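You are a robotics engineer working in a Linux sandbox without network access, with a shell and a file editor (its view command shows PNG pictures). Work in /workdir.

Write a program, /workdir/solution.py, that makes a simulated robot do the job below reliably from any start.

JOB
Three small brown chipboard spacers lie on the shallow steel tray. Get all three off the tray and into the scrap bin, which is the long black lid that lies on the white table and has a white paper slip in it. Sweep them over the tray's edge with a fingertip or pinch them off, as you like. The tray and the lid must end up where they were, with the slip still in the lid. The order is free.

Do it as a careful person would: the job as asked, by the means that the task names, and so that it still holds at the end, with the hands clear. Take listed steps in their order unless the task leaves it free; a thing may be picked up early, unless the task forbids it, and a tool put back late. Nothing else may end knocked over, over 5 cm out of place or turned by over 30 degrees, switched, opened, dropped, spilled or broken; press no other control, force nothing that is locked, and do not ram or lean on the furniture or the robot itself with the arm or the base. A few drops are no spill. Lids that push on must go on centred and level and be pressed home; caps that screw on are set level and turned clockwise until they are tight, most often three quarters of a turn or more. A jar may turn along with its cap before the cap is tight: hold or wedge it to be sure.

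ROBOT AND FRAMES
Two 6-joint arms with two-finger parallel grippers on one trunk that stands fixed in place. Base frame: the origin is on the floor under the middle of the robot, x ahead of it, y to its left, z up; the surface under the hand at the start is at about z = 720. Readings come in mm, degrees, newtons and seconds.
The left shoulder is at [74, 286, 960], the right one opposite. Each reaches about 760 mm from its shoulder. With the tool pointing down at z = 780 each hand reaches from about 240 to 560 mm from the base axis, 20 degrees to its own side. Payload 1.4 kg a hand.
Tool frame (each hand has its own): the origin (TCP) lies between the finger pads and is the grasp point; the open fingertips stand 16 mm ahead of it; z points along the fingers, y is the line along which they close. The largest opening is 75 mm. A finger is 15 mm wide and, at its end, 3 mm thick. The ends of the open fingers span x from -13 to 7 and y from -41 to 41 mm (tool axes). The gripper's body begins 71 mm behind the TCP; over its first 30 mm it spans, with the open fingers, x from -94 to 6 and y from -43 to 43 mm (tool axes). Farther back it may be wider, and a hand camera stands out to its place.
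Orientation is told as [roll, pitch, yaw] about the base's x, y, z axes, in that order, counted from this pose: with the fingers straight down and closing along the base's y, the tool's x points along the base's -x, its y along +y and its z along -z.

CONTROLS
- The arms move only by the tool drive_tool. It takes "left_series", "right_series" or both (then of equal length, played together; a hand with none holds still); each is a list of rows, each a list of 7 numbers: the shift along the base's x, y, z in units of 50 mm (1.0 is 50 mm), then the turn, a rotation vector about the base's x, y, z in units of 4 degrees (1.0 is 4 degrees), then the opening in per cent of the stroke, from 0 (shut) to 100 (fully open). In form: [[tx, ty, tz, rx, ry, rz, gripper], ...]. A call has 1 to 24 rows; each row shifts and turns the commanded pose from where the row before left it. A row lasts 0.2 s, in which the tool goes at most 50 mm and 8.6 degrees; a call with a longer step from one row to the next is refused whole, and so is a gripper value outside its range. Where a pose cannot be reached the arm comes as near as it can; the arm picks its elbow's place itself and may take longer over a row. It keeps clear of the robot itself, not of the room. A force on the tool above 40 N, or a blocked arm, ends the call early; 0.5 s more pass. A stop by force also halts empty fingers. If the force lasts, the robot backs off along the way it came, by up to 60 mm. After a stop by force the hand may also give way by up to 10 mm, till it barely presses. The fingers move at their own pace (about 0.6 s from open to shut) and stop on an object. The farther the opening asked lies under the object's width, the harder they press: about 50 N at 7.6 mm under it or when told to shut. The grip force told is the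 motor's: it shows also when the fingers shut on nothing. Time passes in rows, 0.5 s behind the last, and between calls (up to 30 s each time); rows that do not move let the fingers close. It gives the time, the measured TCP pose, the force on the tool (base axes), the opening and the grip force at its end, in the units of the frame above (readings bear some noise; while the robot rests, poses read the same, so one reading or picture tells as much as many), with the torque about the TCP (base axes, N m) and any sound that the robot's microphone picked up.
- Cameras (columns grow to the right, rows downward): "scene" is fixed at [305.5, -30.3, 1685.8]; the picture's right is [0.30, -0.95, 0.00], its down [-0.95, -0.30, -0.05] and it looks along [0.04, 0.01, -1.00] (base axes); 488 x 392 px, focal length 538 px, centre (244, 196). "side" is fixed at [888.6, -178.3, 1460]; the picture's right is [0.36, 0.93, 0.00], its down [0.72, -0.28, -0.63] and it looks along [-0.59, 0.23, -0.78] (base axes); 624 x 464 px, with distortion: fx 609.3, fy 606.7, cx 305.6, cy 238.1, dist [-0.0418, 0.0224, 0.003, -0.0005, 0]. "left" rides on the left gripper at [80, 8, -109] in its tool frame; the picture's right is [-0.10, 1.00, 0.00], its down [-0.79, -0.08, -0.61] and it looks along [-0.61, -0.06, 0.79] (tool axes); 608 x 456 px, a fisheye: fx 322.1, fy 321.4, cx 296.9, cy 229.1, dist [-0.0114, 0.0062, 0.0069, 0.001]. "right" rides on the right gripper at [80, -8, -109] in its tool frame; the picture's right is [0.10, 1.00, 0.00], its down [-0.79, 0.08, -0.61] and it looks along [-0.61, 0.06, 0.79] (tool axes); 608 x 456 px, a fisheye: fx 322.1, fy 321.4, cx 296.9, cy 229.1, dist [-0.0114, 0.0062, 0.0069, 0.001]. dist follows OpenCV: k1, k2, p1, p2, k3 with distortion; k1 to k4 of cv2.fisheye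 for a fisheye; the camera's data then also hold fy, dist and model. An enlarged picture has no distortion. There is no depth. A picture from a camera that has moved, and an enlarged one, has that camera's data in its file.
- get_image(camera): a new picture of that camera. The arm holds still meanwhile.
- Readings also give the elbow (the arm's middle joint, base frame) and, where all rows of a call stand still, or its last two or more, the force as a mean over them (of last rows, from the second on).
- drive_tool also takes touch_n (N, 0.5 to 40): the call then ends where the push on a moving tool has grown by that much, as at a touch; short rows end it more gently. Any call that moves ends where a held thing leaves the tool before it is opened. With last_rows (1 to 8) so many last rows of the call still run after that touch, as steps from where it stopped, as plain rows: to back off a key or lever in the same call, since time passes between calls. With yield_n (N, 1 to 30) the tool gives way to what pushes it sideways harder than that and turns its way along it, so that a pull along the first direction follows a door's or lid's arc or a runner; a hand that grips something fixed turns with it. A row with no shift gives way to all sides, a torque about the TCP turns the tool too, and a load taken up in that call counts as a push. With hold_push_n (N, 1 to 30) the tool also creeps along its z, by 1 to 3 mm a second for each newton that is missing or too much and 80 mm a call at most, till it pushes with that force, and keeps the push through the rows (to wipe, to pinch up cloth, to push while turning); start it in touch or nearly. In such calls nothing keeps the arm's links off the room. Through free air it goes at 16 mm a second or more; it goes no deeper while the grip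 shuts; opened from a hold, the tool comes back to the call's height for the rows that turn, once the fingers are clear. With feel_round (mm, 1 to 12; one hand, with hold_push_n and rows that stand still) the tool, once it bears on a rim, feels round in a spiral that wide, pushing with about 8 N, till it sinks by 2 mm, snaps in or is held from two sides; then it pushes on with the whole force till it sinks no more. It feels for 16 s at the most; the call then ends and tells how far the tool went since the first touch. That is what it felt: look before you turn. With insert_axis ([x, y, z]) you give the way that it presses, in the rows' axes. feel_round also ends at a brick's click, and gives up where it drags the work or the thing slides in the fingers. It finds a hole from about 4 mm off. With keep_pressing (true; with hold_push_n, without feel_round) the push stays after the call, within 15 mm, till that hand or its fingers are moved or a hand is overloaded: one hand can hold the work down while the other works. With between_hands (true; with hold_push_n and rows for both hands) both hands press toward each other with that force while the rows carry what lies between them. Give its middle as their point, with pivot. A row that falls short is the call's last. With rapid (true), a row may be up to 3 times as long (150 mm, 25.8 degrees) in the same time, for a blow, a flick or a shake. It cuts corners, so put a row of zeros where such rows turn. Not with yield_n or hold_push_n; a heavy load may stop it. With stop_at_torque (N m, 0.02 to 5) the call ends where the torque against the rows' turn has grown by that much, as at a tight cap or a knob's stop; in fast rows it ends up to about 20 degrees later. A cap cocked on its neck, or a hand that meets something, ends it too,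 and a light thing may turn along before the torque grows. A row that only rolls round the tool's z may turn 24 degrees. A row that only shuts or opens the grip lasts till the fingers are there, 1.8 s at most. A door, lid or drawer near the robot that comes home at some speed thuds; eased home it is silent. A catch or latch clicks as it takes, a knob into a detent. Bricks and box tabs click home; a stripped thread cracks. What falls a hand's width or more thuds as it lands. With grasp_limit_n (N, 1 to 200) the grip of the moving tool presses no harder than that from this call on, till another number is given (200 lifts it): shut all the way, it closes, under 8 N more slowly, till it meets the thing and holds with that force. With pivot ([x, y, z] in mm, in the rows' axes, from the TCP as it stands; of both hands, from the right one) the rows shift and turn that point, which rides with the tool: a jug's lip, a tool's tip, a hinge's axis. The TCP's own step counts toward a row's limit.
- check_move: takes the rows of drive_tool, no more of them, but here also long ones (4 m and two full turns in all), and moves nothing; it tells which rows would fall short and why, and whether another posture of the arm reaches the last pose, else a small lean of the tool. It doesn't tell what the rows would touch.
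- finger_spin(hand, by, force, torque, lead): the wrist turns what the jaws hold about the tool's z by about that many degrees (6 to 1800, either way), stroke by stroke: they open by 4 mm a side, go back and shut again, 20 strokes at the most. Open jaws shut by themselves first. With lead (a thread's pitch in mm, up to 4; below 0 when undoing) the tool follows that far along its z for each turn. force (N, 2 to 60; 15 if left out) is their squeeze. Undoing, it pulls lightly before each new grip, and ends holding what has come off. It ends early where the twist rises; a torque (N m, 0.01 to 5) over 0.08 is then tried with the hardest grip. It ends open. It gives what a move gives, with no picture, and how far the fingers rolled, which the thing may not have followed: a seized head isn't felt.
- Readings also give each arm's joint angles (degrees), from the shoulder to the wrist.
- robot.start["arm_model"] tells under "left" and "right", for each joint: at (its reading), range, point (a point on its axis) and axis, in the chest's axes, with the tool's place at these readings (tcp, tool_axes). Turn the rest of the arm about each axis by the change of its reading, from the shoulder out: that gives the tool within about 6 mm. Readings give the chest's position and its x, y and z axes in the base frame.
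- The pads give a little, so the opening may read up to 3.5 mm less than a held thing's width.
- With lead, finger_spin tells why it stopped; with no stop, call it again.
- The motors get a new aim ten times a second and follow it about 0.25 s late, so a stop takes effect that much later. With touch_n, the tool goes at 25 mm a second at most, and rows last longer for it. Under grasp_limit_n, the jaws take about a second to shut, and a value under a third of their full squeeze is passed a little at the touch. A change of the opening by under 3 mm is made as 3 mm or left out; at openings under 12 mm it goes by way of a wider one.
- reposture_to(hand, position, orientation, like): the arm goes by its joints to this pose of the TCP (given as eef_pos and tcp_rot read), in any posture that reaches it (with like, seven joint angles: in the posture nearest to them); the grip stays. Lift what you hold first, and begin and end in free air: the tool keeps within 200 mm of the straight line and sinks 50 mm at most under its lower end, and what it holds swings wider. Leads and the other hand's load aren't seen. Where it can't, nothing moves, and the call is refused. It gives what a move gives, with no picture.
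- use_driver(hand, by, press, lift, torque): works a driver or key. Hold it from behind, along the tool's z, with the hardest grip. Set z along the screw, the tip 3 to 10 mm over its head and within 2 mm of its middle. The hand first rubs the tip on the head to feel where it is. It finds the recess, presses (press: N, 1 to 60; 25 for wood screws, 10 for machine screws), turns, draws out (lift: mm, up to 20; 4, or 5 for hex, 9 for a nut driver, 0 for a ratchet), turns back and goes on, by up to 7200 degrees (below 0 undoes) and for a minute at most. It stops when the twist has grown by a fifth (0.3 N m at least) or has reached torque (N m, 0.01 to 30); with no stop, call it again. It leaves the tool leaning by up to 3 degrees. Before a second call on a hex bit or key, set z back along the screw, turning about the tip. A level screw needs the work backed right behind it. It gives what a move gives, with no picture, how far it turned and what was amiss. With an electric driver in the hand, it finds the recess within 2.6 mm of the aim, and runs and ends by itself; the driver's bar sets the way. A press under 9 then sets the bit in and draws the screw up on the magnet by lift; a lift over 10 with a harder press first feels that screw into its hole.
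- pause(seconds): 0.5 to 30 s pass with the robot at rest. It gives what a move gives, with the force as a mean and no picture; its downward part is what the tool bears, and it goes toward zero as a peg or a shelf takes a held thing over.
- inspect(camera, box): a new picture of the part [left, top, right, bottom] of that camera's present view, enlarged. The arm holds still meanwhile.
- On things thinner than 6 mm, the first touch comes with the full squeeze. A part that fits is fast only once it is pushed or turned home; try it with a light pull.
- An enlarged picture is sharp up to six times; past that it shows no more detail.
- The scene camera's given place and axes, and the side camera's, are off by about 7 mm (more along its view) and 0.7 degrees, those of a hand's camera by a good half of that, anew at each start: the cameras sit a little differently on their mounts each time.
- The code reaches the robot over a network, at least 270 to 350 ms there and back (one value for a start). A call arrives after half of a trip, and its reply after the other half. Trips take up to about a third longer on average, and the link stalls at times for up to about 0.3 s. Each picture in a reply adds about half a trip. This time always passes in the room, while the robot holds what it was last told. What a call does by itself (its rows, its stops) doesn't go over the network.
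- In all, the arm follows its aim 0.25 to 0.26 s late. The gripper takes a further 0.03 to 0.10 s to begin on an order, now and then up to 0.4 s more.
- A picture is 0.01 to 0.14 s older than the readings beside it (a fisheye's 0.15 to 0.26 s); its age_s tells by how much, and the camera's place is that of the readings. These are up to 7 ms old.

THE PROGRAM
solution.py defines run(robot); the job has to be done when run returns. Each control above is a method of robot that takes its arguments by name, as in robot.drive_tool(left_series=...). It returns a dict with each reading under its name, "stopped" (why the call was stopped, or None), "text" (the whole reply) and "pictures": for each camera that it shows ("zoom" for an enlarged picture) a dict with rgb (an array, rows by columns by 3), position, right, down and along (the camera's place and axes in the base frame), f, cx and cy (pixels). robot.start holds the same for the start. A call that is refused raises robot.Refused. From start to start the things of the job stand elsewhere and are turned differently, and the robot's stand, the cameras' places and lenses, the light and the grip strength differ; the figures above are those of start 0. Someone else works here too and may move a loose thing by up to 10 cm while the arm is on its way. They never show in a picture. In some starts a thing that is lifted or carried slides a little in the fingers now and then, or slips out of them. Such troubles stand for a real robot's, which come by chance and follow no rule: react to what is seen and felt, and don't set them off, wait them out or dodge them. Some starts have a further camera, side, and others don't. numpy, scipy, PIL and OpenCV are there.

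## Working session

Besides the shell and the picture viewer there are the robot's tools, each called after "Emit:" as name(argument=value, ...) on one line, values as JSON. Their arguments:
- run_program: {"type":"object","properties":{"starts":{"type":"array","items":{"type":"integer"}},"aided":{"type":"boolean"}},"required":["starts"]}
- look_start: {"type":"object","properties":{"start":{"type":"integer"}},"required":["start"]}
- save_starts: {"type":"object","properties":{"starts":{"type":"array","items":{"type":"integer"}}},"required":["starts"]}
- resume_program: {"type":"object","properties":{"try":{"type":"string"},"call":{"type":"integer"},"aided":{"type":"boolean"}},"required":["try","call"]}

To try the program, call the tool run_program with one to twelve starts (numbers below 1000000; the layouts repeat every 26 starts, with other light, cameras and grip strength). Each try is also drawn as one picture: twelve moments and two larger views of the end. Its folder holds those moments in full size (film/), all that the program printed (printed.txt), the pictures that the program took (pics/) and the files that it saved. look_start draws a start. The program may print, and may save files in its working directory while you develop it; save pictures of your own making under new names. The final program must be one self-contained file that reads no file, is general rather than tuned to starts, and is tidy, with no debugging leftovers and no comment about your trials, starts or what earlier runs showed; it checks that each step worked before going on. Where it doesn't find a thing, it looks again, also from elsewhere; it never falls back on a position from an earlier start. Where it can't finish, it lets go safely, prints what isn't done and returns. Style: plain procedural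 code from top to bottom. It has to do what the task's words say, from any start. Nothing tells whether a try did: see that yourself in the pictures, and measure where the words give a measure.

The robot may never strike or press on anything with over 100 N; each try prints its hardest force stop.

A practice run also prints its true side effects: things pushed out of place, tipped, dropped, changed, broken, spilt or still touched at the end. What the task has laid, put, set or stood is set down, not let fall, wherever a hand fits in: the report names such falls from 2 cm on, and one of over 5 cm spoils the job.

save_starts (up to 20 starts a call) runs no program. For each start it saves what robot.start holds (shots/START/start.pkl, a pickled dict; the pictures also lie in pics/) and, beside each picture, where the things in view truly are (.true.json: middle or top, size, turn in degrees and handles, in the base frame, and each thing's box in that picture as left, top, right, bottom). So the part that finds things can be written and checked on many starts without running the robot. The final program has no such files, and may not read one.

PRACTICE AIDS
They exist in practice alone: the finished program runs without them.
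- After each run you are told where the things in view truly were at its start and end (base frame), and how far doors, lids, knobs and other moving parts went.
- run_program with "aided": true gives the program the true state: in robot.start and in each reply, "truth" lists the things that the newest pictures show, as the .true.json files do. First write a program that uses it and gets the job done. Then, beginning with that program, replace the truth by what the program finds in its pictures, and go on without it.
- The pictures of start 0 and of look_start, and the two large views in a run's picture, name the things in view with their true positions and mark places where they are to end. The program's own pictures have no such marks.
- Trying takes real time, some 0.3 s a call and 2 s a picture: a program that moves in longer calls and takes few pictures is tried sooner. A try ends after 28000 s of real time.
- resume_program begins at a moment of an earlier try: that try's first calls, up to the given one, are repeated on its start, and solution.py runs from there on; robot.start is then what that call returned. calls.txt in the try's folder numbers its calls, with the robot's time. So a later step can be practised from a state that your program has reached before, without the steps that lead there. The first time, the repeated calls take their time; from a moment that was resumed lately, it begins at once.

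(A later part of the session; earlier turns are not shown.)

```bash
cd /workdir && ls && cat build.sh && cat p1_vision.py
```

```text
__pycache__
build.sh
exp2.py
exp3.py
kin.py
mont.py
mot.py
p1_vision.py
p2_motion.py
p3_job.py
pics
runs
shots
solution.py
start0
summ.py
t1.py
t2.py
t3.py
t4.py
t5.py
t6.py
t7.py
view
vis.py
#!/bin/bash
cd /workdir
if [ "$1" = final ]; then cat p1_vision.py p2_motion.py p3_job.py | grep -v '#DBG' > solution.py
else cat p1_vision.py p2_motion.py p3_job.py > solution.py; fi
python3 -m py_compile solution.py
"""Pinch three chipboard spacers off a steel tray and lay them in the black lid under it.

A fixed camera finds the lid, the tray and the spacers. The hand's own camera then measures
a spacer's whole pose, which also shows how the soft arm really stands. Lengths are in mm,
angles in degrees. A flat thing is a pair (centre, axes): x along its length, z up.
"""
import itertools
from functools import partial

import cv2
import numpy as np
from scipy.ndimage import map_coordinates
from scipy.optimize import least_squares
from scipy.spatial.transform import Rotation

COUNT = 3
SPACER = np.array([70.0, 30.0])
TRAY = np.array([200.0, 90.0])
LID = np.array([430.0, 170.0])
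SLIP = np.array([90.0, 50.0])
THICK = 4.0
TABLE_Z = 720.0
LID_FLOOR_Z = TABLE_Z + 4
LID_RIM_Z = TABLE_Z + 56
TRAY_FLOOR_Z = LID_RIM_Z + 4
TRAY_RIM_Z = LID_RIM_Z + 14
WORK_CORNER, WORK_SIZE = np.array([120.0, -640.0]), np.array([760.0, 1280.0])

HANDS = ("left", "right")
UP = np.array([0.0, 0.0, 1.0])
DOWN = np.diag([-1.0, 1.0, -1.0])       # the tool's axes when it stands square on a frame
TIP = np.array([0.0, 0.0, 16.0])        # between the fingertips, in the tool's axes
STROKE = 75.0
RELEASE = 39.0                          # opening that lets a spacer go
SQUEEZE_N = 16.0
CARRY_Z = TRAY_RIM_Z + 32               # the fingertips' height over the work
CHECK_HEIGHT = 17.0                     # their height for the last look before a pinch
ROUNDS = 12


# ---------------------------------------------------------------- geometry

def turn(rotvec):
    return Rotation.from_rotvec(np.asarray(rotvec, float), degrees=True).as_matrix()


def turn_between(a, b):
    """The rotation vector that takes the axes b to the axes a."""
    return Rotation.from_matrix(a @ np.swapaxes(b, -1, -2)).as_rotvec(degrees=True)


def yawed(angle):
    return turn(np.multiply.outer(angle, UP))


def yaw_of(axes):
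    return np.degrees(np.arctan2(axes[..., 1, 0], axes[..., 0, 0]))


def wrap(angle, period=360.0):
    return (angle + period / 2) % period - period / 2


def within(thing, size, point, margin=0.0):
    return bool((np.abs((point - thing[0]) @ thing[1])[:2] < size / 2 + margin).all())


def apart(a, b):
    """Distance over the table and turn between two poses of an oblong thing."""
    return np.linalg.norm((a[0] - b[0])[:2]), abs(wrap(yaw_of(a[1]) - yaw_of(b[1]), 180))


def outline(size, spacing):
    """Points round an oblong, and their outward normals."""
    points, normals = [], []
    for across, sign in itertools.product((0, 1), (-1, 1)):
        half = size[1 - across] / 2 - spacing
        side = np.zeros((int(2 * half / spacing) + 1, 3))
        side[:, 1 - across] = np.linspace(-half, half, len(side))
        side[:, across] = sign * size[across] / 2
        points.append(side)
        normals.append(np.tile(sign * np.eye(3)[across], (len(side), 1)))
    return np.vstack(points), np.vstack(normals)


# ---------------------------------------------------------------- pictures

def project(pic, points):
    q = points - pic["position"]
    x, y, z = q @ pic["right"], q @ pic["down"], q @ pic["along"]
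    if pic.get("model") == "fisheye":
        r = np.hypot(x, y) + 1e-9
        t = np.arctan2(r, z)
        s = t * np.polyval([*pic["dist"][::-1], 1], t * t) / r
        x, y = x * s, y * s
    else:
        z = np.maximum(z, 1.0)
        x, y = x / z, y / z
        if pic.get("dist") is not None:
            k1, k2, p1, p2, k3 = pic["dist"]
            r2 = x * x + y * y
            s = np.polyval([k3, k2, k1, 1], np.minimum(r2, 1.0))
            x, y = (x * s + 2 * p1 * x * y + p2 * (r2 + 2 * x * x),
                    y * s + p1 * (r2 + 2 * y * y) + 2 * p2 * x * y)
    return np.stack([pic["f"] * x + pic["cx"], pic.get("fy", pic["f"]) * y + pic["cy"]], -1)


def onto_level(pic, point, z):
    """Where the camera's line of sight through a point meets the height z."""
    ray = point - pic["position"]
    return pic["position"] + ray * (z - pic["position"][2]) / ray[2]


def tint_of(pic):
    rgb = pic["rgb"].astype(np.float32)
    top, low = rgb.max(2), rgb.min(2)
    grey = (top < 250) & (low > 70) & (top - low < 0.2 * top)
    if grey.sum() < 500:
        return np.ones(3, np.float32)
    return np.median(rgb[grey] / rgb[grey].mean(1, keepdims=True), 0)


def develop(pic, tint):
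    """Adds a colour image free of the camera's cast, and its log brightness (0 is white)."""
    colour = np.minimum(pic["rgb"].astype(np.float32) / tint, 255 / tint.max())
    grey = cv2.GaussianBlur(colour.mean(2), (0, 0), 0.5)
    return dict(pic, colour=cv2.GaussianBlur(colour, (0, 0), 0.8),
                light=np.log(np.clip(grey / max(np.percentile(grey, 92), 1), 0.1, 1.3)))


def sample(pic, layer, points):
    """A layer of the picture at a table of points; NaN outside the picture."""
    uv = project(pic, points).astype(np.float32)
    return cv2.remap(pic[layer], uv[..., 0], uv[..., 1], cv2.INTER_LINEAR, borderValue=(np.nan,) * 3)


def top_view(pic, layer, corner, size, z, step):
    x, y = np.meshgrid(*(np.arange(0, s, step) + c for s, c in zip(size, corner)))
    return sample(pic, layer, np.stack([x, y, np.full_like(x, z)], -1))


def square_grid(angle, step, reach):
    """The cells of a square grid round the origin, told in axes turned by the angle."""
    line = np.arange(-int(reach / step), int(reach / step) + 1) * step
    return np.stack(np.meshgrid(line, line), -1) @ yawed(angle)[:2, :2]


def is_brown(rgb, least=0.085, most=0.36):
    r, g, b = rgb[..., 0], rgb[..., 1], rgb[..., 2]
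    warmth = (r - b) / (r + 1)
    hue = (g - b) / np.maximum(r - b, 1)
    return (warmth > least) & (warmth < most) & (hue > 0.15) & (hue < 0.8) & (r > 45)


# ---------------------------------------------------------------- finding things

def find_spacers(pic, corner, size, z, step=2.0):
    """Brown oblongs of a spacer's size at the height z, also where they touch each other."""
    view = top_view(pic, "colour", corner, size, z, step)
    mask = cv2.morphologyEx(is_brown(view).astype(np.uint8), cv2.MORPH_OPEN, np.ones((3, 3), np.uint8))
    count, labels, stats, _ = cv2.connectedComponentsWithStats(mask)
    area = SPACER.prod() / step**2
    angles = np.arange(0.0, 180.0, 4.0)
    shapes = [(np.abs(square_grid(angle, step, 46)) - SPACER / 2).max(-1) for angle in angles]
    found = []
    for label in range(1, count):
        left, top, width, height, cells = stats[label]
        if not 0.55 * area < cells < 3.8 * area or not is_brown(np.median(view[labels == label], 0), 0.1, 0.28):
            continue
        blob = (labels == label)[top:top + height, left:left + width].astype(np.float32)
        while blob.sum() > 0.5 * area:
            scores = np.array([cv2.filter2D(blob, -1, np.clip(0.5 - shape / 4, 0, 1) * 1.3 - 0.3 * (shape < 6),
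                                            borderType=cv2.BORDER_CONSTANT) for shape in shapes]) / area
            k, row, col = np.unravel_index(scores.argmax(), scores.shape)
            if scores[k, row, col] < 0.6:
                break
            found.append((np.array([*(corner + step * np.array([left + col, top + row])), z]), yawed(angles[k])))
            corners = cv2.boxPoints(((float(col), float(row)), SPACER / step + 1, angles[k]))
            cv2.fillConvexPoly(blob, corners.round().astype(np.int32), 0)
    return found


def fit_spacer(pic, spacer, tilt_doubt=20.0):
    """The whole pose of a spacer's top face from its four edges, or None if they aren't there."""
    centre, axes = spacer
    points, normals = outline(SPACER, 2.5)
    tangents = np.cross(normals, UP)
    for reach in (6.0, 3.5, 1.5, 1.0):
        world = centre + points @ axes.T
        uv = project(pic, world)
        tangent = project(pic, world + tangents @ axes.T) - uv
        across = tangent[:, ::-1] * [1, -1] / np.linalg.norm(tangent, axis=1, keepdims=True)
        scale = ((project(pic, world + normals @ axes.T) - uv) * across).sum(1)
        across *= np.sign(scale)[:, None]
        span = max(reach * np.abs(scale).mean(), 2.0) + 1.5
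        offsets = np.arange(-span, span, 0.25)
        at = uv[:, None] + across[:, None] * offsets[:, None]
        profile = np.stack([map_coordinates(pic["colour"][..., c], [at[..., 1], at[..., 0]], order=1)
                            for c in range(3)], -1)
        slope = profile[:, 6:] - profile[:, :-6]
        strength = np.abs(slope.mean(-1)) + 3 * np.maximum(slope[..., 2] - slope[..., 0], 0)
        peak = strength > np.maximum(10, 0.35 * strength.max(1, keepdims=True))
        peak[:, 1:-1] &= (strength[:, 1:-1] >= strength[:, 2:]) & (strength[:, 1:-1] > strength[:, :-2])
        peak[:, [0, -1]] = False
        good = peak.any(1) & is_brown(profile[:, 0], 0.06)
        if good.mean() < 0.3:
            return None
        edge = uv + across * offsets[3:-3][peak.argmax(1)][:, None]

        def misfit(change):
            c, r = centre + change[:3], turn(change[3:]) @ axes
            gaps = ((project(pic, c + points @ r.T) - edge) * across).sum(1)[good]
            return np.r_[gaps, np.degrees(np.cross(r[:, 2], spacer[1][:, 2])) / tilt_doubt]

        fit = least_squares(misfit, np.zeros(6), loss="soft_l1" if reach > 2 else "cauchy", f_scale=0.5)
        centre, axes = centre + fit.x[:3], turn(fit.x[3:]) @ axes
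    on_edge = np.zeros(len(points), bool)
    on_edge[good] = np.abs(fit.fun[:-3]) < 1.0
    sides = sorted(on_edge[normals @ n > 0.5].mean() for n in np.unique(normals, axis=0))
    if on_edge.mean() < 0.5 or sides[1] < 0.3:
        return None
    return centre, axes


def lid_score(pic, centres, axes, probe, tray=None):
    """How much of the lid's dark silhouette the picture shows at each of these poses."""
    points, normals = outline(LID, 10.0)
    world, out = centres[:, None] + points @ axes.swapaxes(1, 2), normals @ axes.swapaxes(1, 2)
    covered = np.zeros(world.shape[:2], bool)
    if tray:
        covered = (np.abs((world - tray[0]) @ tray[1][:, :2]) < TRAY / 2 + 8).all(-1)
    wall_faces_camera = ((pic["position"] - world) * out).sum(-1) > 0
    world[..., 2] = np.where(wall_faces_camera, TABLE_Z, LID_RIM_Z)
    inside = np.minimum(sample(pic, "light", world - probe * out), sample(pic, "light", world - out))
    rise = sample(pic, "light", world + (probe + 1) * out) - inside
    edge = np.where(covered, 0.5, np.nan_to_num(np.clip(rise / 1.2, 0, 1) * np.clip(-2 * inside, 0, 1), nan=0.25))
    one, other = (edge[:, sign * normals[:, 1] > 0.5].mean(1) for sign in (1, -1))
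    return 0.75 * np.sqrt(one * other) + 0.25 * edge[:, normals[:, 1] == 0].mean(1)


def tray_score(pic, centres, axes, probe):
    """How much of the tray's rim the picture shows at each of these poses, all sides alike."""
    points, normals = outline(TRAY, 6.0)
    world, out = centres[:, None] + points @ axes.swapaxes(1, 2), normals @ axes.swapaxes(1, 2)
    across = np.array([sample(pic, "light", world + (k * probe - 1) * out) for k in (-1, -0.5, 0, 0.5, 1)])
    edge = np.nan_to_num(np.clip(np.ptp(across, axis=0) / 0.6, 0, 1) * np.clip(across.max(0) + 1.8, 0, 1))
    sides = np.array([edge[:, normals @ n > 0.5].mean(1) for n in np.unique(normals, axis=0)])
    return np.sqrt(sides + 0.01).mean(0) ** 2


def settle(pic, score, thing, reach, swing, step=5.0):
    """The best pose near the given one, within reach (along, across) and swing, and its score."""
    centre, axes = thing
    for step, fine in ((step, step / 2), (step / 4, step / 8)):
        ranges = [np.arange(-(r // s), r // s + 1) * s for r, s in zip((*reach, swing), (step, step, fine))]
        grid = np.array(list(itertools.product(*ranges)))
        centres, turned = centre + grid[:, :2] @ axes[:, :2].T, axes @ yawed(grid[:, 2])
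        scores = np.concatenate([score(pic, centres[k:k + 2000], turned[k:k + 2000], max(0.8 * step, 2.5))
                                 for k in range(0, len(grid), 2000)])
        centre, axes = centres[scores.argmax()], turned[scores.argmax()]
        reach, swing = np.minimum(reach, step), min(swing, fine)
    return (centre, axes), scores.max()


def find_slip(pic, lid):
    """The white slip on the lid's floor, or None."""
    step = 2.0
    half = LID / 2 - 4
    u, v = np.meshgrid(np.arange(-half[0], half[0], step), np.arange(-half[1], half[1], step))
    floor = lid[0] + np.stack([u, v, np.full_like(u, LID_FLOOR_Z - lid[0][2])], -1) @ lid[1].T
    light = np.nan_to_num(sample(pic, "light", floor), nan=-2.3)
    white = (light > max(np.median(light) + 0.45, -0.5)) & ~is_brown(sample(pic, "colour", floor))
    white = cv2.morphologyEx(white.astype(np.uint8), cv2.MORPH_OPEN, np.ones((7, 7), np.uint8))
    for blob in cv2.findContours(white, cv2.RETR_EXTERNAL, cv2.CHAIN_APPROX_NONE)[0]:
        middle, (long, short), angle = cv2.minAreaRect(blob)
        if long < short:
            long, short, angle = short, long, angle + 90
        if (abs(long * step - SLIP[0]) < 12 and 18 < short * step < SLIP[1] + 10
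                and cv2.contourArea(blob) > 0.85 * long * short):
            return floor[int(middle[1]), int(middle[0])], lid[1] @ yawed(angle)
    return None


def lid_guesses(pic):
    """A few places where a dark strip of the lid's width runs between lighter ground."""
    step = 5.0
    view = top_view(pic, "light", WORK_CORNER, WORK_SIZE, (TABLE_Z + LID_RIM_Z) / 2, step)
    view = np.nan_to_num(view, nan=-1.0)
    angles = np.arange(0.0, 360.0, 3.0)
    sides = []
    for angle in angles:
        along, across = np.moveaxis(square_grid(angle, step, 200), -1, 0)
        wall, beside = ((np.abs(along) < 150) & (np.abs(across - LID[1] / 2 - k) < 7) for k in (-6, 17))
        sides.append(cv2.filter2D(view, -1, beside / beside.sum() - wall / wall.sum(),
                                  borderType=cv2.BORDER_REPLICATE))
    both = np.minimum(*np.split(np.array(sides), 2))
    best, which = both.max(0), both.argmax(0)
    guesses = []
    for _ in range(3):
        row, col = np.unravel_index(best.argmax(), best.shape)
        centre = np.array([*(WORK_CORNER + step * np.array([col, row])), LID_RIM_Z])
        guesses.append((centre, yawed(angles[which[row, col]])))
        cv2.circle(best, (int(col), int(row)), int(150 / step), -9.0, -1)
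    return guesses


def find_lid_and_tray(pic):
    """The lid with the tray across it, its x pointing away from the tray; or None."""
    choices = []
    for guess in lid_guesses(pic):
        lid, score = settle(pic, lid_score, guess, (0, 20), 5)
        if score < 0.2:
            continue
        across = np.array([*lid[0][:2], TRAY_RIM_Z]), lid[1] @ yawed(90.0)
        tray, rim = settle(pic, tray_score, across, (20, 290), 15)
        lid, walls = settle(pic, partial(lid_score, tray=tray), lid, (200, 5), 2.5)
        if (lid[0] - tray[0]) @ lid[1][:, 0] < 0:
            lid = lid[0], lid[1] @ yawed(180.0)
        print("   lid/tray", lid[0], round(walls, 2), round(rim, 2))  #DBG
        if rim > 0.45 and walls > 0.35 and within(lid, LID, tray[0]):
            choices.append((walls + rim + 0.3 * (find_slip(pic, lid) is not None), lid, tray))
    return max(choices, key=lambda choice: choice[0])[1:] if choices else None


def lies_on_table(pic, spacer):
    points, normals = outline(SPACER, 5.0)
    around = sample(pic, "light", spacer[0] + (points + 12 * normals)[None] @ spacer[1].T)
    return (around > -0.5).mean() > 0.55


def sort_spacers(pic, spacers, lid, tray):
    """Parts the spacers into those still to be moved and those in the lid, each at its height."""
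    todo, done, stray = [], [], []
    for centre, axes in spacers:
        on_tray, in_lid, on_table = (onto_level(pic, centre, z + THICK) for z in (TRAY_FLOOR_Z, LID_FLOOR_Z, TABLE_Z))
        if within(tray, TRAY, on_tray, 4):
            todo.append((on_tray, axes))
        elif within(lid, LID, in_lid):
            done.append((in_lid, axes))
        elif within(lid, LID, on_table, 200) and lies_on_table(pic, (on_table, axes)):
            stray.append((on_table, axes))
    return todo + stray[:max(COUNT - len(todo) - len(done), 0)], done


def read_scene(pic):
    """What a fixed camera shows: lid, tray, slip, spacers to move (todo) and in the lid (done)."""
    pair = find_lid_and_tray(pic)
    if pair is None:
        return None
    lid, tray = pair
    spacers = find_spacers(pic, lid[0][:2] - 420, (840, 840), (TRAY_FLOOR_Z + LID_FLOOR_Z) / 2)
    todo, done = sort_spacers(pic, spacers, lid, tray)
    return {"lid": lid, "tray": tray, "slip": find_slip(pic, lid), "todo": todo, "done": done}
```

```bash
cd /workdir && cat p2_motion.py
```

```text
# ---------------------------------------------------------------- the arms

def read_pose(reply, hand):
    return (np.array(reply[hand + "_eef_pos"], float),
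            Rotation.from_euler("xyz", reply[hand + "_tcp_rot"], degrees=True).as_matrix() @ DOWN)


def make_rig(robot):
    """All that is known about the robot: its aims, and what the cameras have taught about its hands."""
    start = robot.start
    rig = {"robot": robot, "reply": start, "tint": {name: tint_of(pic) for name, pic in start["pictures"].items()}}
    for hand in HANDS:
        rig[hand] = {"aim": read_pose(start, hand), "opening": STROKE, "tip": TIP.copy(),
                     "tilt": np.eye(3), "rise": 0.0, "levelled": False}
    return rig


def true_pose(rig, hand):
    place, axes = read_pose(rig["reply"], hand)
    return place + rig[hand]["rise"] * UP, rig[hand]["tilt"] @ axes


def tip_of(rig, hand):
    place, axes = true_pose(rig, hand)
    return place + axes @ rig[hand]["tip"]


def pose_for(rig, hand, tip, frame):
    """The readings at which the fingertips truly stand at tip, square on the given frame."""
    arm, axes = rig[hand], frame @ DOWN
    return tip - axes @ arm["tip"] - arm["rise"] * UP, arm["tilt"].T @ axes


def drive(rig, hand, poses, opening=None, pace=25.0, **extras):
    """Moves the aim straight through the poses, by pace a row. False if the robot stopped early."""
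    arm = rig[hand]
    arm["opening"] = arm["opening"] if opening is None else opening
    rows = []
    for place, axes in poses:
        shift, spin = place - arm["aim"][0], turn_between(axes, arm["aim"][1])
        count = int(max(np.linalg.norm(shift) / pace, np.linalg.norm(spin) / 7)) + 1
        rows += [[*(shift / 50 / count), *(spin / 4 / count), 100 * arm["opening"] / STROKE]] * count
        arm["aim"] = place, axes
    for first in range(0, len(rows), 24):
        series = np.array(rows[first:first + 24]).tolist()
        rig["reply"] = rig["robot"].drive_tool(**{hand + "_series": series}, **extras)
        r = rig["reply"]  #DBG
        print("     ", r["time"], hand, "aim", arm["aim"][0], "read", r[hand + "_eef_pos"], r[hand + "_tcp_rot"], "tip", tip_of(rig, hand), "F", r[hand + "_wrist_force"], "w", r[hand + "_width"], "q4", r[hand + "_joint angles"][3], r["stopped"] or "", [l for l in r["text"].split("\n") if not l.startswith(("left", "right", "chest", "time", "stopped"))] or "")  #DBG
        if rig["reply"]["stopped"]:
            arm["aim"] = read_pose(rig["reply"], hand)
            return False
    return True


def raised(pose, height):
    return pose[0] + height * UP, pose[1]


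def travel(rig, hand, pose, opening=None, pace=30.0):
    """Drives to a pose in free air. True if the hand got there."""
    for _ in range(2):
        drive(rig, hand, [pose], opening, pace)
        place, axes = read_pose(rig["reply"], hand)
        if np.linalg.norm(place - pose[0]) < 22 and np.linalg.norm(turn_between(axes, pose[1])) < 6:
            return True
        rig[hand]["aim"] = place, axes
    return False


def steer(rig, hand, tip, frame):
    """The aim that brings the fingertips to tip if the hand goes on trailing its aim as it does now."""
    place, axes = read_pose(rig["reply"], hand)
    want, aim = pose_for(rig, hand, tip, frame), rig[hand]["aim"]
    return aim[0] + want[0] - place, want[1] @ axes.T @ aim[1]


def rise_clear(rig, hand, opening=None):
    """Lifts the fingertips straight up till they are above the tray."""
    lacking = CARRY_Z - tip_of(rig, hand)[2]
    if lacking > 0:
        place = read_pose(rig["reply"], hand)[0]
        aim = rig[hand]["aim"]
        return drive(rig, hand, [raised(aim, place[2] + lacking + 10 - aim[0][2])], opening, 12.0)
    return True


def park(rig, hand):
    """Takes the hand out of the work and out of the fixed cameras' view."""
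    home = np.array([190.0, 460.0 if hand == "left" else -460.0, 1000.0])
    if np.linalg.norm(rig[hand]["aim"][0] - home) > 1:
        rise_clear(rig, hand)
        travel(rig, hand, (home, DOWN), STROKE, 40.0)


def touch_down(rig, hand, floor):
    """Lowers the fingertips till they rest lightly on something. Gives their height over the floor."""
    arm = rig[hand]
    drive(rig, hand, [raised(arm["aim"], floor - 3 - tip_of(rig, hand)[2])], pace=4.0)
    for _ in range(5):
        before = tip_of(rig, hand)[2]
        if not drive(rig, hand, [raised(arm["aim"], -4)], pace=2.5) or before - tip_of(rig, hand)[2] < 1:
            break
    return tip_of(rig, hand)[2] - floor


def holds(rig, hand):
    return abs(rig["reply"][hand + "_width"] - SPACER[1] + 1) < 4


def joint_angles(rig, hand, places, axes):
    """Solves the arm's model for many poses at once. Gives the angles and what is missed."""
    start = rig["robot"].start
    model, chest = start["arm_model"][hand], np.array(start["chest axes"], float)
    places, axes = (places - start["chest position"]) @ chest.T, chest @ axes
    limits = np.array(model["range"], float)
    joints = np.tile(np.array(model["at"], float), (len(places), 1))
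    joints[:, 6] += yaw_of(axes @ DOWN) * model["axis"][6][2]
    for _ in range(18):
        rot, shift = np.tile(np.eye(3), (len(places), 1, 1)), np.zeros(places.shape)
        spins, points = [], []
        for k, (axis, point) in enumerate(zip(np.array(model["axis"]), np.array(model["point"]))):
            spins.append(rot @ axis)
            points.append(rot @ point + shift)
            rot = rot @ turn(np.outer(joints[:, k] - model["at"][k], axis))
            shift = points[-1] - rot @ point
        tcp = rot @ model["tcp"] + shift
        miss = np.hstack([places - tcp, 4 * turn_between(axes, rot @ np.array(model["tool_axes"]).T)])
        slopes = np.stack([np.hstack([np.radians(np.cross(s, tcp - p)), 4 * s]) for s, p in zip(spins, points)], 1)
        step = (slopes @ np.linalg.solve(slopes.swapaxes(1, 2) @ slopes + 0.05 * np.eye(6), miss[..., None]))[..., 0]
        joints += step * np.minimum(1, 20 / (np.abs(step).max(1, keepdims=True) + 1e-9))
        joints = np.clip(joints, limits[:, 0], limits[:, 1])
    return joints, np.linalg.norm(miss, axis=1)


def strain(rig, hand, tips, frames):
    """A cost that is 0 where the arm stands at ease, and grows near and beyond its joints' ends."""
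    joints, miss = joint_angles(rig, hand, *pose_for(rig, hand, tips, frames))
    limits = np.array(rig["robot"].start["arm_model"][hand]["range"], float)
    room = np.minimum(joints - limits[:, 0], limits[:, 1] - joints)
    wanted = np.array([10, 10, 0, 48, 10, 10, 18])
    tight = np.maximum(wanted - room, 0) / np.maximum(wanted, 1)
    return 40 * (tight**2).sum(1) + 10 * np.maximum(miss - 1, 0) + 100 * (np.abs(yaw_of(frames)) > 170)


# ---------------------------------------------------------------- choosing where to grip and to lay

def walls_of(thing, size, width, top):
    boxes = []
    for across, sign in itertools.product((0, 1), (-1, 1)):
        box = size.copy()
        box[across] = width
        boxes.append((thing[0] + sign * (size[across] - width) / 2 * thing[1][:, across], thing[1], box, top))
    return boxes


def obstacles(scene, but=None):
    """Upright boxes (centre, axes, size, top) that the hand has to stay clear of."""
    boxes = walls_of(scene["lid"], LID, 4, LID_RIM_Z) + walls_of(scene["tray"], TRAY, 5, TRAY_RIM_Z)
    boxes.append((*scene["tray"], TRAY, LID_RIM_Z))
    others = [s for s in scene["todo"] + scene["done"] if but is None or apart(s, but)[0] > 12]
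    return boxes + [(centre, axes, SPACER, centre[2] + 1) for centre, axes in others]


def finger_points(opening):
    """The outer edges of both fingers, from the point between their tips."""
    height = np.r_[0:12:2.0, 12:90:3.0]
    slanted = np.interp(height, (0, 45, 58, 64), (6, 51, 75, 97))
    side = opening / 2 + np.interp(height, (0, 30, 52, 82), (3, 9, 18, 27))
    return np.vstack([np.stack([x, sign * side, height], 1)
                      for x in (slanted, np.full_like(height, -8)) for sign in (-1, 1)])


def clearance(points, tips, frames, boxes):
    """For each pose, the least sideways gap between the boxes and the points that sink below their tops."""
    world = tips[:, None] + points @ frames.swapaxes(1, 2)
    gaps = np.full(len(tips), np.inf)
    for centre, axes, size, top in boxes:
        local, low = (world - centre) @ axes[:, :2], world[..., 2:] < top
        least, most = np.where(low, local, np.inf).min(1), np.where(low, local, -np.inf).max(1)
        gaps = np.minimum(gaps, np.maximum(least - size / 2, -size / 2 - most).max(1))
    return gaps


def options(*ranges):
    return np.array(list(itertools.product(*ranges)), float).T


def leaned(frames, lean):
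    """The frames turned about the line along which the fingers close."""
    return frames @ turn(np.multiply.outer(lean, [0.0, 1.0, 0.0]))


def plan_grip(rig, hand, scene, spacer):
    """The best (cost, shift along the spacer, lean, opening) for a pinch across the spacer."""
    shift, lean = options((0, -7, 7, -14, 14, -21, 21), np.arange(-20, 21, 4))
    tips, frames = grip_pose(spacer, shift, lean)
    effort = 0.3 * np.abs(shift) + 0.7 * np.abs(lean) + strain(rig, hand, tips, frames)
    effort += 0.3 * strain(rig, hand, above(tips), frames)
    boxes = obstacles(scene, but=spacer)
    plans = []
    for opening in (54.0, 50.0, 46.0, 42.0, 38.0):
        room = np.minimum(clearance(finger_points(opening), tips, frames, boxes), (opening - SPACER[1]) / 2)
        costs = effort + 2 * np.maximum(12 - room, 0) + 6 * np.maximum(5 - room, 0)
        plans.append((costs.min(), shift[costs.argmin()], lean[costs.argmin()], opening))
    return min(plans)


def grip_pose(spacer, shift, lean):
    centre, axes = spacer
    return centre + np.multiply.outer(shift, axes[:, 0]) - THICK * axes[:, 2], leaned(axes, lean)


def above(tips):
    return tips + np.multiply.outer(CARRY_Z - tips[..., 2], UP)


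def plan_lay(rig, hand, scene, frame, held):
    """The best (cost, tip, frame) for laying down a spacer; held is its pose in the fingers' frame."""
    lid = scene["lid"]
    along, across, swing, lean = options(np.arange(-180, 181, 12), (-36, -24, -12, 0, 12, 24, 36),
                                         (0, -20, 20, -45, 45), (0, -8, 8, -16, 16))
    heading = yaw_of(frame) + wrap(yaw_of(lid[1]) - yaw_of(frame), 180) + swing
    frames = leaned(yawed(heading), lean) @ held[1].T
    underside = held[0] + (outline(SPACER, 5.0)[0] - THICK * UP) @ held[1].T
    tips = lid[0] + np.outer(along, lid[1][:, 0]) + np.outer(across, lid[1][:, 1])
    tips[:, 2] = LID_FLOOR_Z - np.minimum((frames[:, 2] @ underside.T).min(1), 0)
    points, boxes = np.vstack([finger_points(RELEASE), underside]), obstacles(scene)
    walls = clearance(points, tips, frames, boxes[:9])
    keep = np.argsort(-walls)[:max((walls > 5).sum(), 50)]
    tips, frames, walls, across, swing, lean = (a[keep] for a in (tips, frames, walls, across, swing, lean))
    flat = [(centre, axes, SPACER, LID_FLOOR_Z + 25) for centre, axes in scene["done"]]
    flat += [(*scene["slip"], SLIP, LID_FLOOR_Z + 25)] if scene["slip"] else []
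    beside = clearance(underside * [1, 1.5, 1], tips, frames, flat)
    costs = (np.maximum(20 - walls, 0) + 4 * np.maximum(10 - walls, 0) + np.clip(6 - beside, 0, 25)
             + 0.1 * np.abs(np.abs(across) - 24) + 0.15 * np.abs(swing) + 0.7 * np.abs(lean)
             + 0.03 * np.linalg.norm((tips - scene["tray"][0])[:, :2], axis=1)
             + strain(rig, hand, tips, frames) + 0.3 * strain(rig, hand, above(tips), frames))
    return costs.min(), tips[costs.argmin()], frames[costs.argmin()]


def choose(rig, scene):
    """The hand and the spacer, its x pointing as the hand's will, that are the easiest to do next."""
    grips = []
    for hand, (centre, axes), flip in itertools.product(HANDS, scene["todo"], (0.0, 180.0)):
        spacer = centre, axes @ yawed(flip)
        grips.append((plan_grip(rig, hand, scene, spacer)[0] + 4 * (not rig[hand]["levelled"]), hand, spacer))
    best = np.inf, None, None
    for cost, hand, spacer in sorted(grips, key=lambda grip: grip[0])[:4]:
        if cost < best[0]:
            lay_cost = plan_lay(rig, hand, scene, spacer[1], (THICK * UP, np.eye(3)))[0]
            print("   option", hand, spacer[0], round(yaw_of(spacer[1])), round(cost, 1), round(lay_cost, 1))  #DBG
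            best = min(best, (cost + lay_cost, hand, spacer), key=lambda choice: choice[0])
    return best[1:]
```

```bash
cd /workdir && cat p3_job.py
```

```text
# ---------------------------------------------------------------- looking

def take(rig, camera):
    return develop(rig["robot"].get_image(camera=camera)["pictures"][camera], rig["tint"][camera])


def levelled(rig, hand, pic):
    """A hand camera's picture, with the camera's pose corrected for the arm's known error."""
    place, arm = read_pose(rig["reply"], hand)[0], rig[hand]
    return dict(pic, position=place + arm["rise"] * UP + arm["tilt"] @ (pic["position"] - place),
                **{name: arm["tilt"] @ pic[name] for name in ("right", "down", "along")})


def measure(rig, hand, spacer):
    """The spacer's pose from an enlarged picture of the hand's camera, or None if it isn't there."""
    start = rig["robot"].start
    lens = start["pictures"][hand]
    (place, axes), (start_place, start_axes) = true_pose(rig, hand), read_pose(start, hand)
    around = spacer[0] + outline(SPACER + 24, 5.0)[0] @ spacer[1].T
    uv = project(lens, start_place + (around - place) @ axes @ start_axes.T)
    box = np.clip([uv.min(0), uv.max(0)], 0, np.array(lens["rgb"].shape[1::-1]) - 1).astype(int)
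    if (box[1] - box[0]).min() < 20:
        return None
    pic = rig["robot"].inspect(camera=hand, box=box.ravel().tolist())["pictures"]["zoom"]
    return fit_spacer(levelled(rig, hand, develop(pic, rig["tint"][hand])), spacer)


def learn_level(rig, hand, spacer, top):
    """Takes a spacer that lies flat as a spirit level and a height gauge. Gives its corrected pose."""
    arm, place = rig[hand], true_pose(rig, hand)[0]
    slope = np.degrees(np.cross(spacer[1][:, 2], UP))
    if np.linalg.norm(slope) > (4 if arm["levelled"] else 9):
        return spacer
    fix = turn(slope)
    centre = place + fix @ (spacer[0] - place)
    arm.update(tilt=fix @ arm["tilt"], rise=arm["rise"] + top - centre[2], levelled=True)
    return np.array([*centre[:2], top]), fix @ spacer[1]


def carried(thing, old, new):
    """Where a thing goes when it rides along from the pose old to the pose new."""
    rot = new[1] @ old[1].T
    return new[0] + rot @ (thing[0] - old[0]), rot @ thing[1]


def moved(scene, old, new):
    """The scene after riding along from the pose old to the pose new."""
    return {name: [carried(s, old, new) for s in thing] if isinstance(thing, list) else thing and carried(thing, old, new)
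            for name, thing in scene.items()}


def seen_from_hand(pic, scene):
    """The scene fitted anew to a hand camera's picture, or None if tray and lid aren't about there."""
    tray, rim = settle(pic, tray_score, scene["tray"], (25, 25), 7.5)
    print("   hand: tray", np.round(apart(tray, scene["tray"]), 1), round(rim, 2))  #DBG
    scene = moved(scene, scene["tray"], tray)
    lid, walls = settle(pic, partial(lid_score, tray=tray), scene["lid"], (0, 15), 2.5)
    print("   hand: lid", np.round(apart(lid, scene["lid"]), 1), round(walls, 2))  #DBG
    return scene


def survey(rig):
    """Parks the hands and reads the scene from the fixed cameras."""
    for hand in HANDS:
        park(rig, hand)
    best = None
    for camera in [name for name in ("scene", "side") if name in rig["tint"]]:
        scene = read_scene(take(rig, camera))
        if scene and (best is None or count_of(scene) > count_of(best)):
            best = scene
        if best and count_of(best) >= COUNT:
            break
    return best


def count_of(scene):
    return len(scene["todo"]) + len(scene["done"])


# ---------------------------------------------------------------- the job

def sight(rig, hand, scene, spacer):
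    """Goes over the spacer. Gives the scene and the spacer as this hand sees them, or None."""
    _, shift, lean, opening = plan_grip(rig, hand, scene, spacer)
    tip, frame = grip_pose(spacer, shift, lean)
    if not travel(rig, hand, pose_for(rig, hand, above(tip), frame), opening):
        return None
    pic = take(rig, hand)
    view = levelled(rig, hand, pic)
    near = find_spacers(view, spacer[0][:2] - 110, (220, 220), spacer[0][2])
    near = [s for s in near if apart(s, spacer)[0] < 40 and apart(s, spacer)[1] < 20]
    if not near:
        return None
    centre, axes = min(near, key=lambda s: apart(s, spacer)[0])
    found = fit_spacer(view, (centre, yawed(yaw_of(spacer[1]) + wrap(yaw_of(axes) - yaw_of(spacer[1]), 180))), 8.0)
    found = found and measure(rig, hand, found)
    if found is None:
        return None
    found = learn_level(rig, hand, found, spacer[0][2])
    print("   sighted", found[0], "off", found[0] - spacer[0], "tilt", turn_between(rig[hand]["tilt"], np.eye(3)), "rise", round(rig[hand]["rise"], 1))  #DBG
    scene = moved(scene, (spacer[0], np.eye(3)), (np.array([*found[0][:2], spacer[0][2]]), np.eye(3)))
    scene = seen_from_hand(levelled(rig, hand, pic), scene)
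    return scene and (scene, found)


def pinch(rig, hand, scene, spacer):
    """Lines the fingers up with the spacer, lowers them round it and shuts them. Gives its pose, or None."""
    _, shift, lean, opening = plan_grip(rig, hand, scene, spacer)
    print("   grip plan", round(_, 1), shift, lean, opening)  #DBG
    for _ in range(4):
        tip, frame = grip_pose(spacer, shift, lean)
        aim = steer(rig, hand, tip + CHECK_HEIGHT * UP, frame)
        drive(rig, hand, [raised(aim, 18), aim], opening, 7.0)
        spacer = measure(rig, hand, spacer)
        if spacer is None:
            return None
        tip, frame = grip_pose(spacer, shift, lean)
        off = (tip_of(rig, hand) - tip) @ spacer[1]
        twist = turn_between(true_pose(rig, hand)[1], frame @ DOWN) @ spacer[1]
        print("   off", off, "twist", twist)  #DBG
        if abs(off[0]) < 6 and abs(off[1]) < (opening - SPACER[1]) / 5 + 0.5 and (np.abs(twist) < (1.2, 3, 3)).all():
            break
    else:
        return None
    height = touch_down(rig, hand, tip[2])
    print("   touch", round(height, 1))  #DBG
    if height > 7:
        return None
    drive(rig, hand, [raised(rig[hand]["aim"], 3)])
    drive(rig, hand, [rig[hand]["aim"]], 0.0, grasp_limit_n=SQUEEZE_N)
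    return spacer if holds(rig, hand) else None


def fingers_frame(rig, hand):
    return tip_of(rig, hand), true_pose(rig, hand)[1] @ DOWN


def lay(rig, hand, scene, spacer):
    """Lifts the pinched spacer, carries it over the lid and sets it down there. True if it did."""
    origin = np.zeros(3), np.eye(3)
    held = carried(spacer, fingers_frame(rig, hand), origin)
    if not rise_clear(rig, hand) or not holds(rig, hand):
        return False
    seen = measure(rig, hand, carried((held[0] * [1, 0, 1], held[1]), origin, fingers_frame(rig, hand)))
    if seen:
        rig[hand]["tip"][1] += carried(seen, fingers_frame(rig, hand), origin)[0][1]
        held = carried(seen, fingers_frame(rig, hand), origin)
    print("   held", seen is not None, held[0], turn_between(held[1], np.eye(3)), "tip", rig[hand]["tip"])  #DBG
    _, tip, frame = plan_lay(rig, hand, scene, fingers_frame(rig, hand)[1], held)
    print("   lay plan", round(_, 1), tip, (tip - scene["lid"][0]) @ scene["lid"][1], turn_between(frame, scene["lid"][1]))  #DBG
    if not travel(rig, hand, pose_for(rig, hand, above(tip), frame), pace=15.0) or not holds(rig, hand):
        return False
    seen_from_hand(levelled(rig, hand, take(rig, hand)), scene)
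    if not drive(rig, hand, [steer(rig, hand, tip + (LID_RIM_Z - LID_FLOOR_Z - 15) * UP, frame)], pace=10.0):
        return False
    if not drive(rig, hand, [steer(rig, hand, tip + 12 * UP, frame)], pace=8.0):
        return False
    height = touch_down(rig, hand, tip[2])
    print("   laid", round(height, 1), tip_of(rig, hand) - tip)  #DBG
    drive(rig, hand, [raised(rig[hand]["aim"], 3)])
    drive(rig, hand, [rig[hand]["aim"]], RELEASE)
    return True


def run(robot):
    np.set_printoptions(precision=1, suppress=True, linewidth=250)  #DBG
    rig = make_rig(robot)
    for _ in range(ROUNDS):
        scene = survey(rig)
        if scene is None or not scene["todo"]:
            break
        print("survey", "lid", scene["lid"][0], "tray", scene["tray"][0], "slip", scene["slip"] is not None, "todo", *[s[0] for s in scene["todo"]], "done", *[s[0] for s in scene["done"]])  #DBG
        hand, spacer = choose(rig, scene)
        view = sight(rig, hand, scene, spacer)
        spacer = view and pinch(rig, hand, *view)
        if spacer:
            lay(rig, hand, view[0], spacer)
        else:
            print("FAILED", "pinch" if view else "sight")  #DBG
        if rig[hand]["opening"] < RELEASE:
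            drive(rig, hand, [rig[hand]["aim"]], RELEASE)
    print("end", scene and (len(scene["todo"]), len(scene["done"])))
```

```bash
cd /workdir && ./build.sh && wc solution.py && nproc
```

```text
  792  4834 37610 solution.py
2
```

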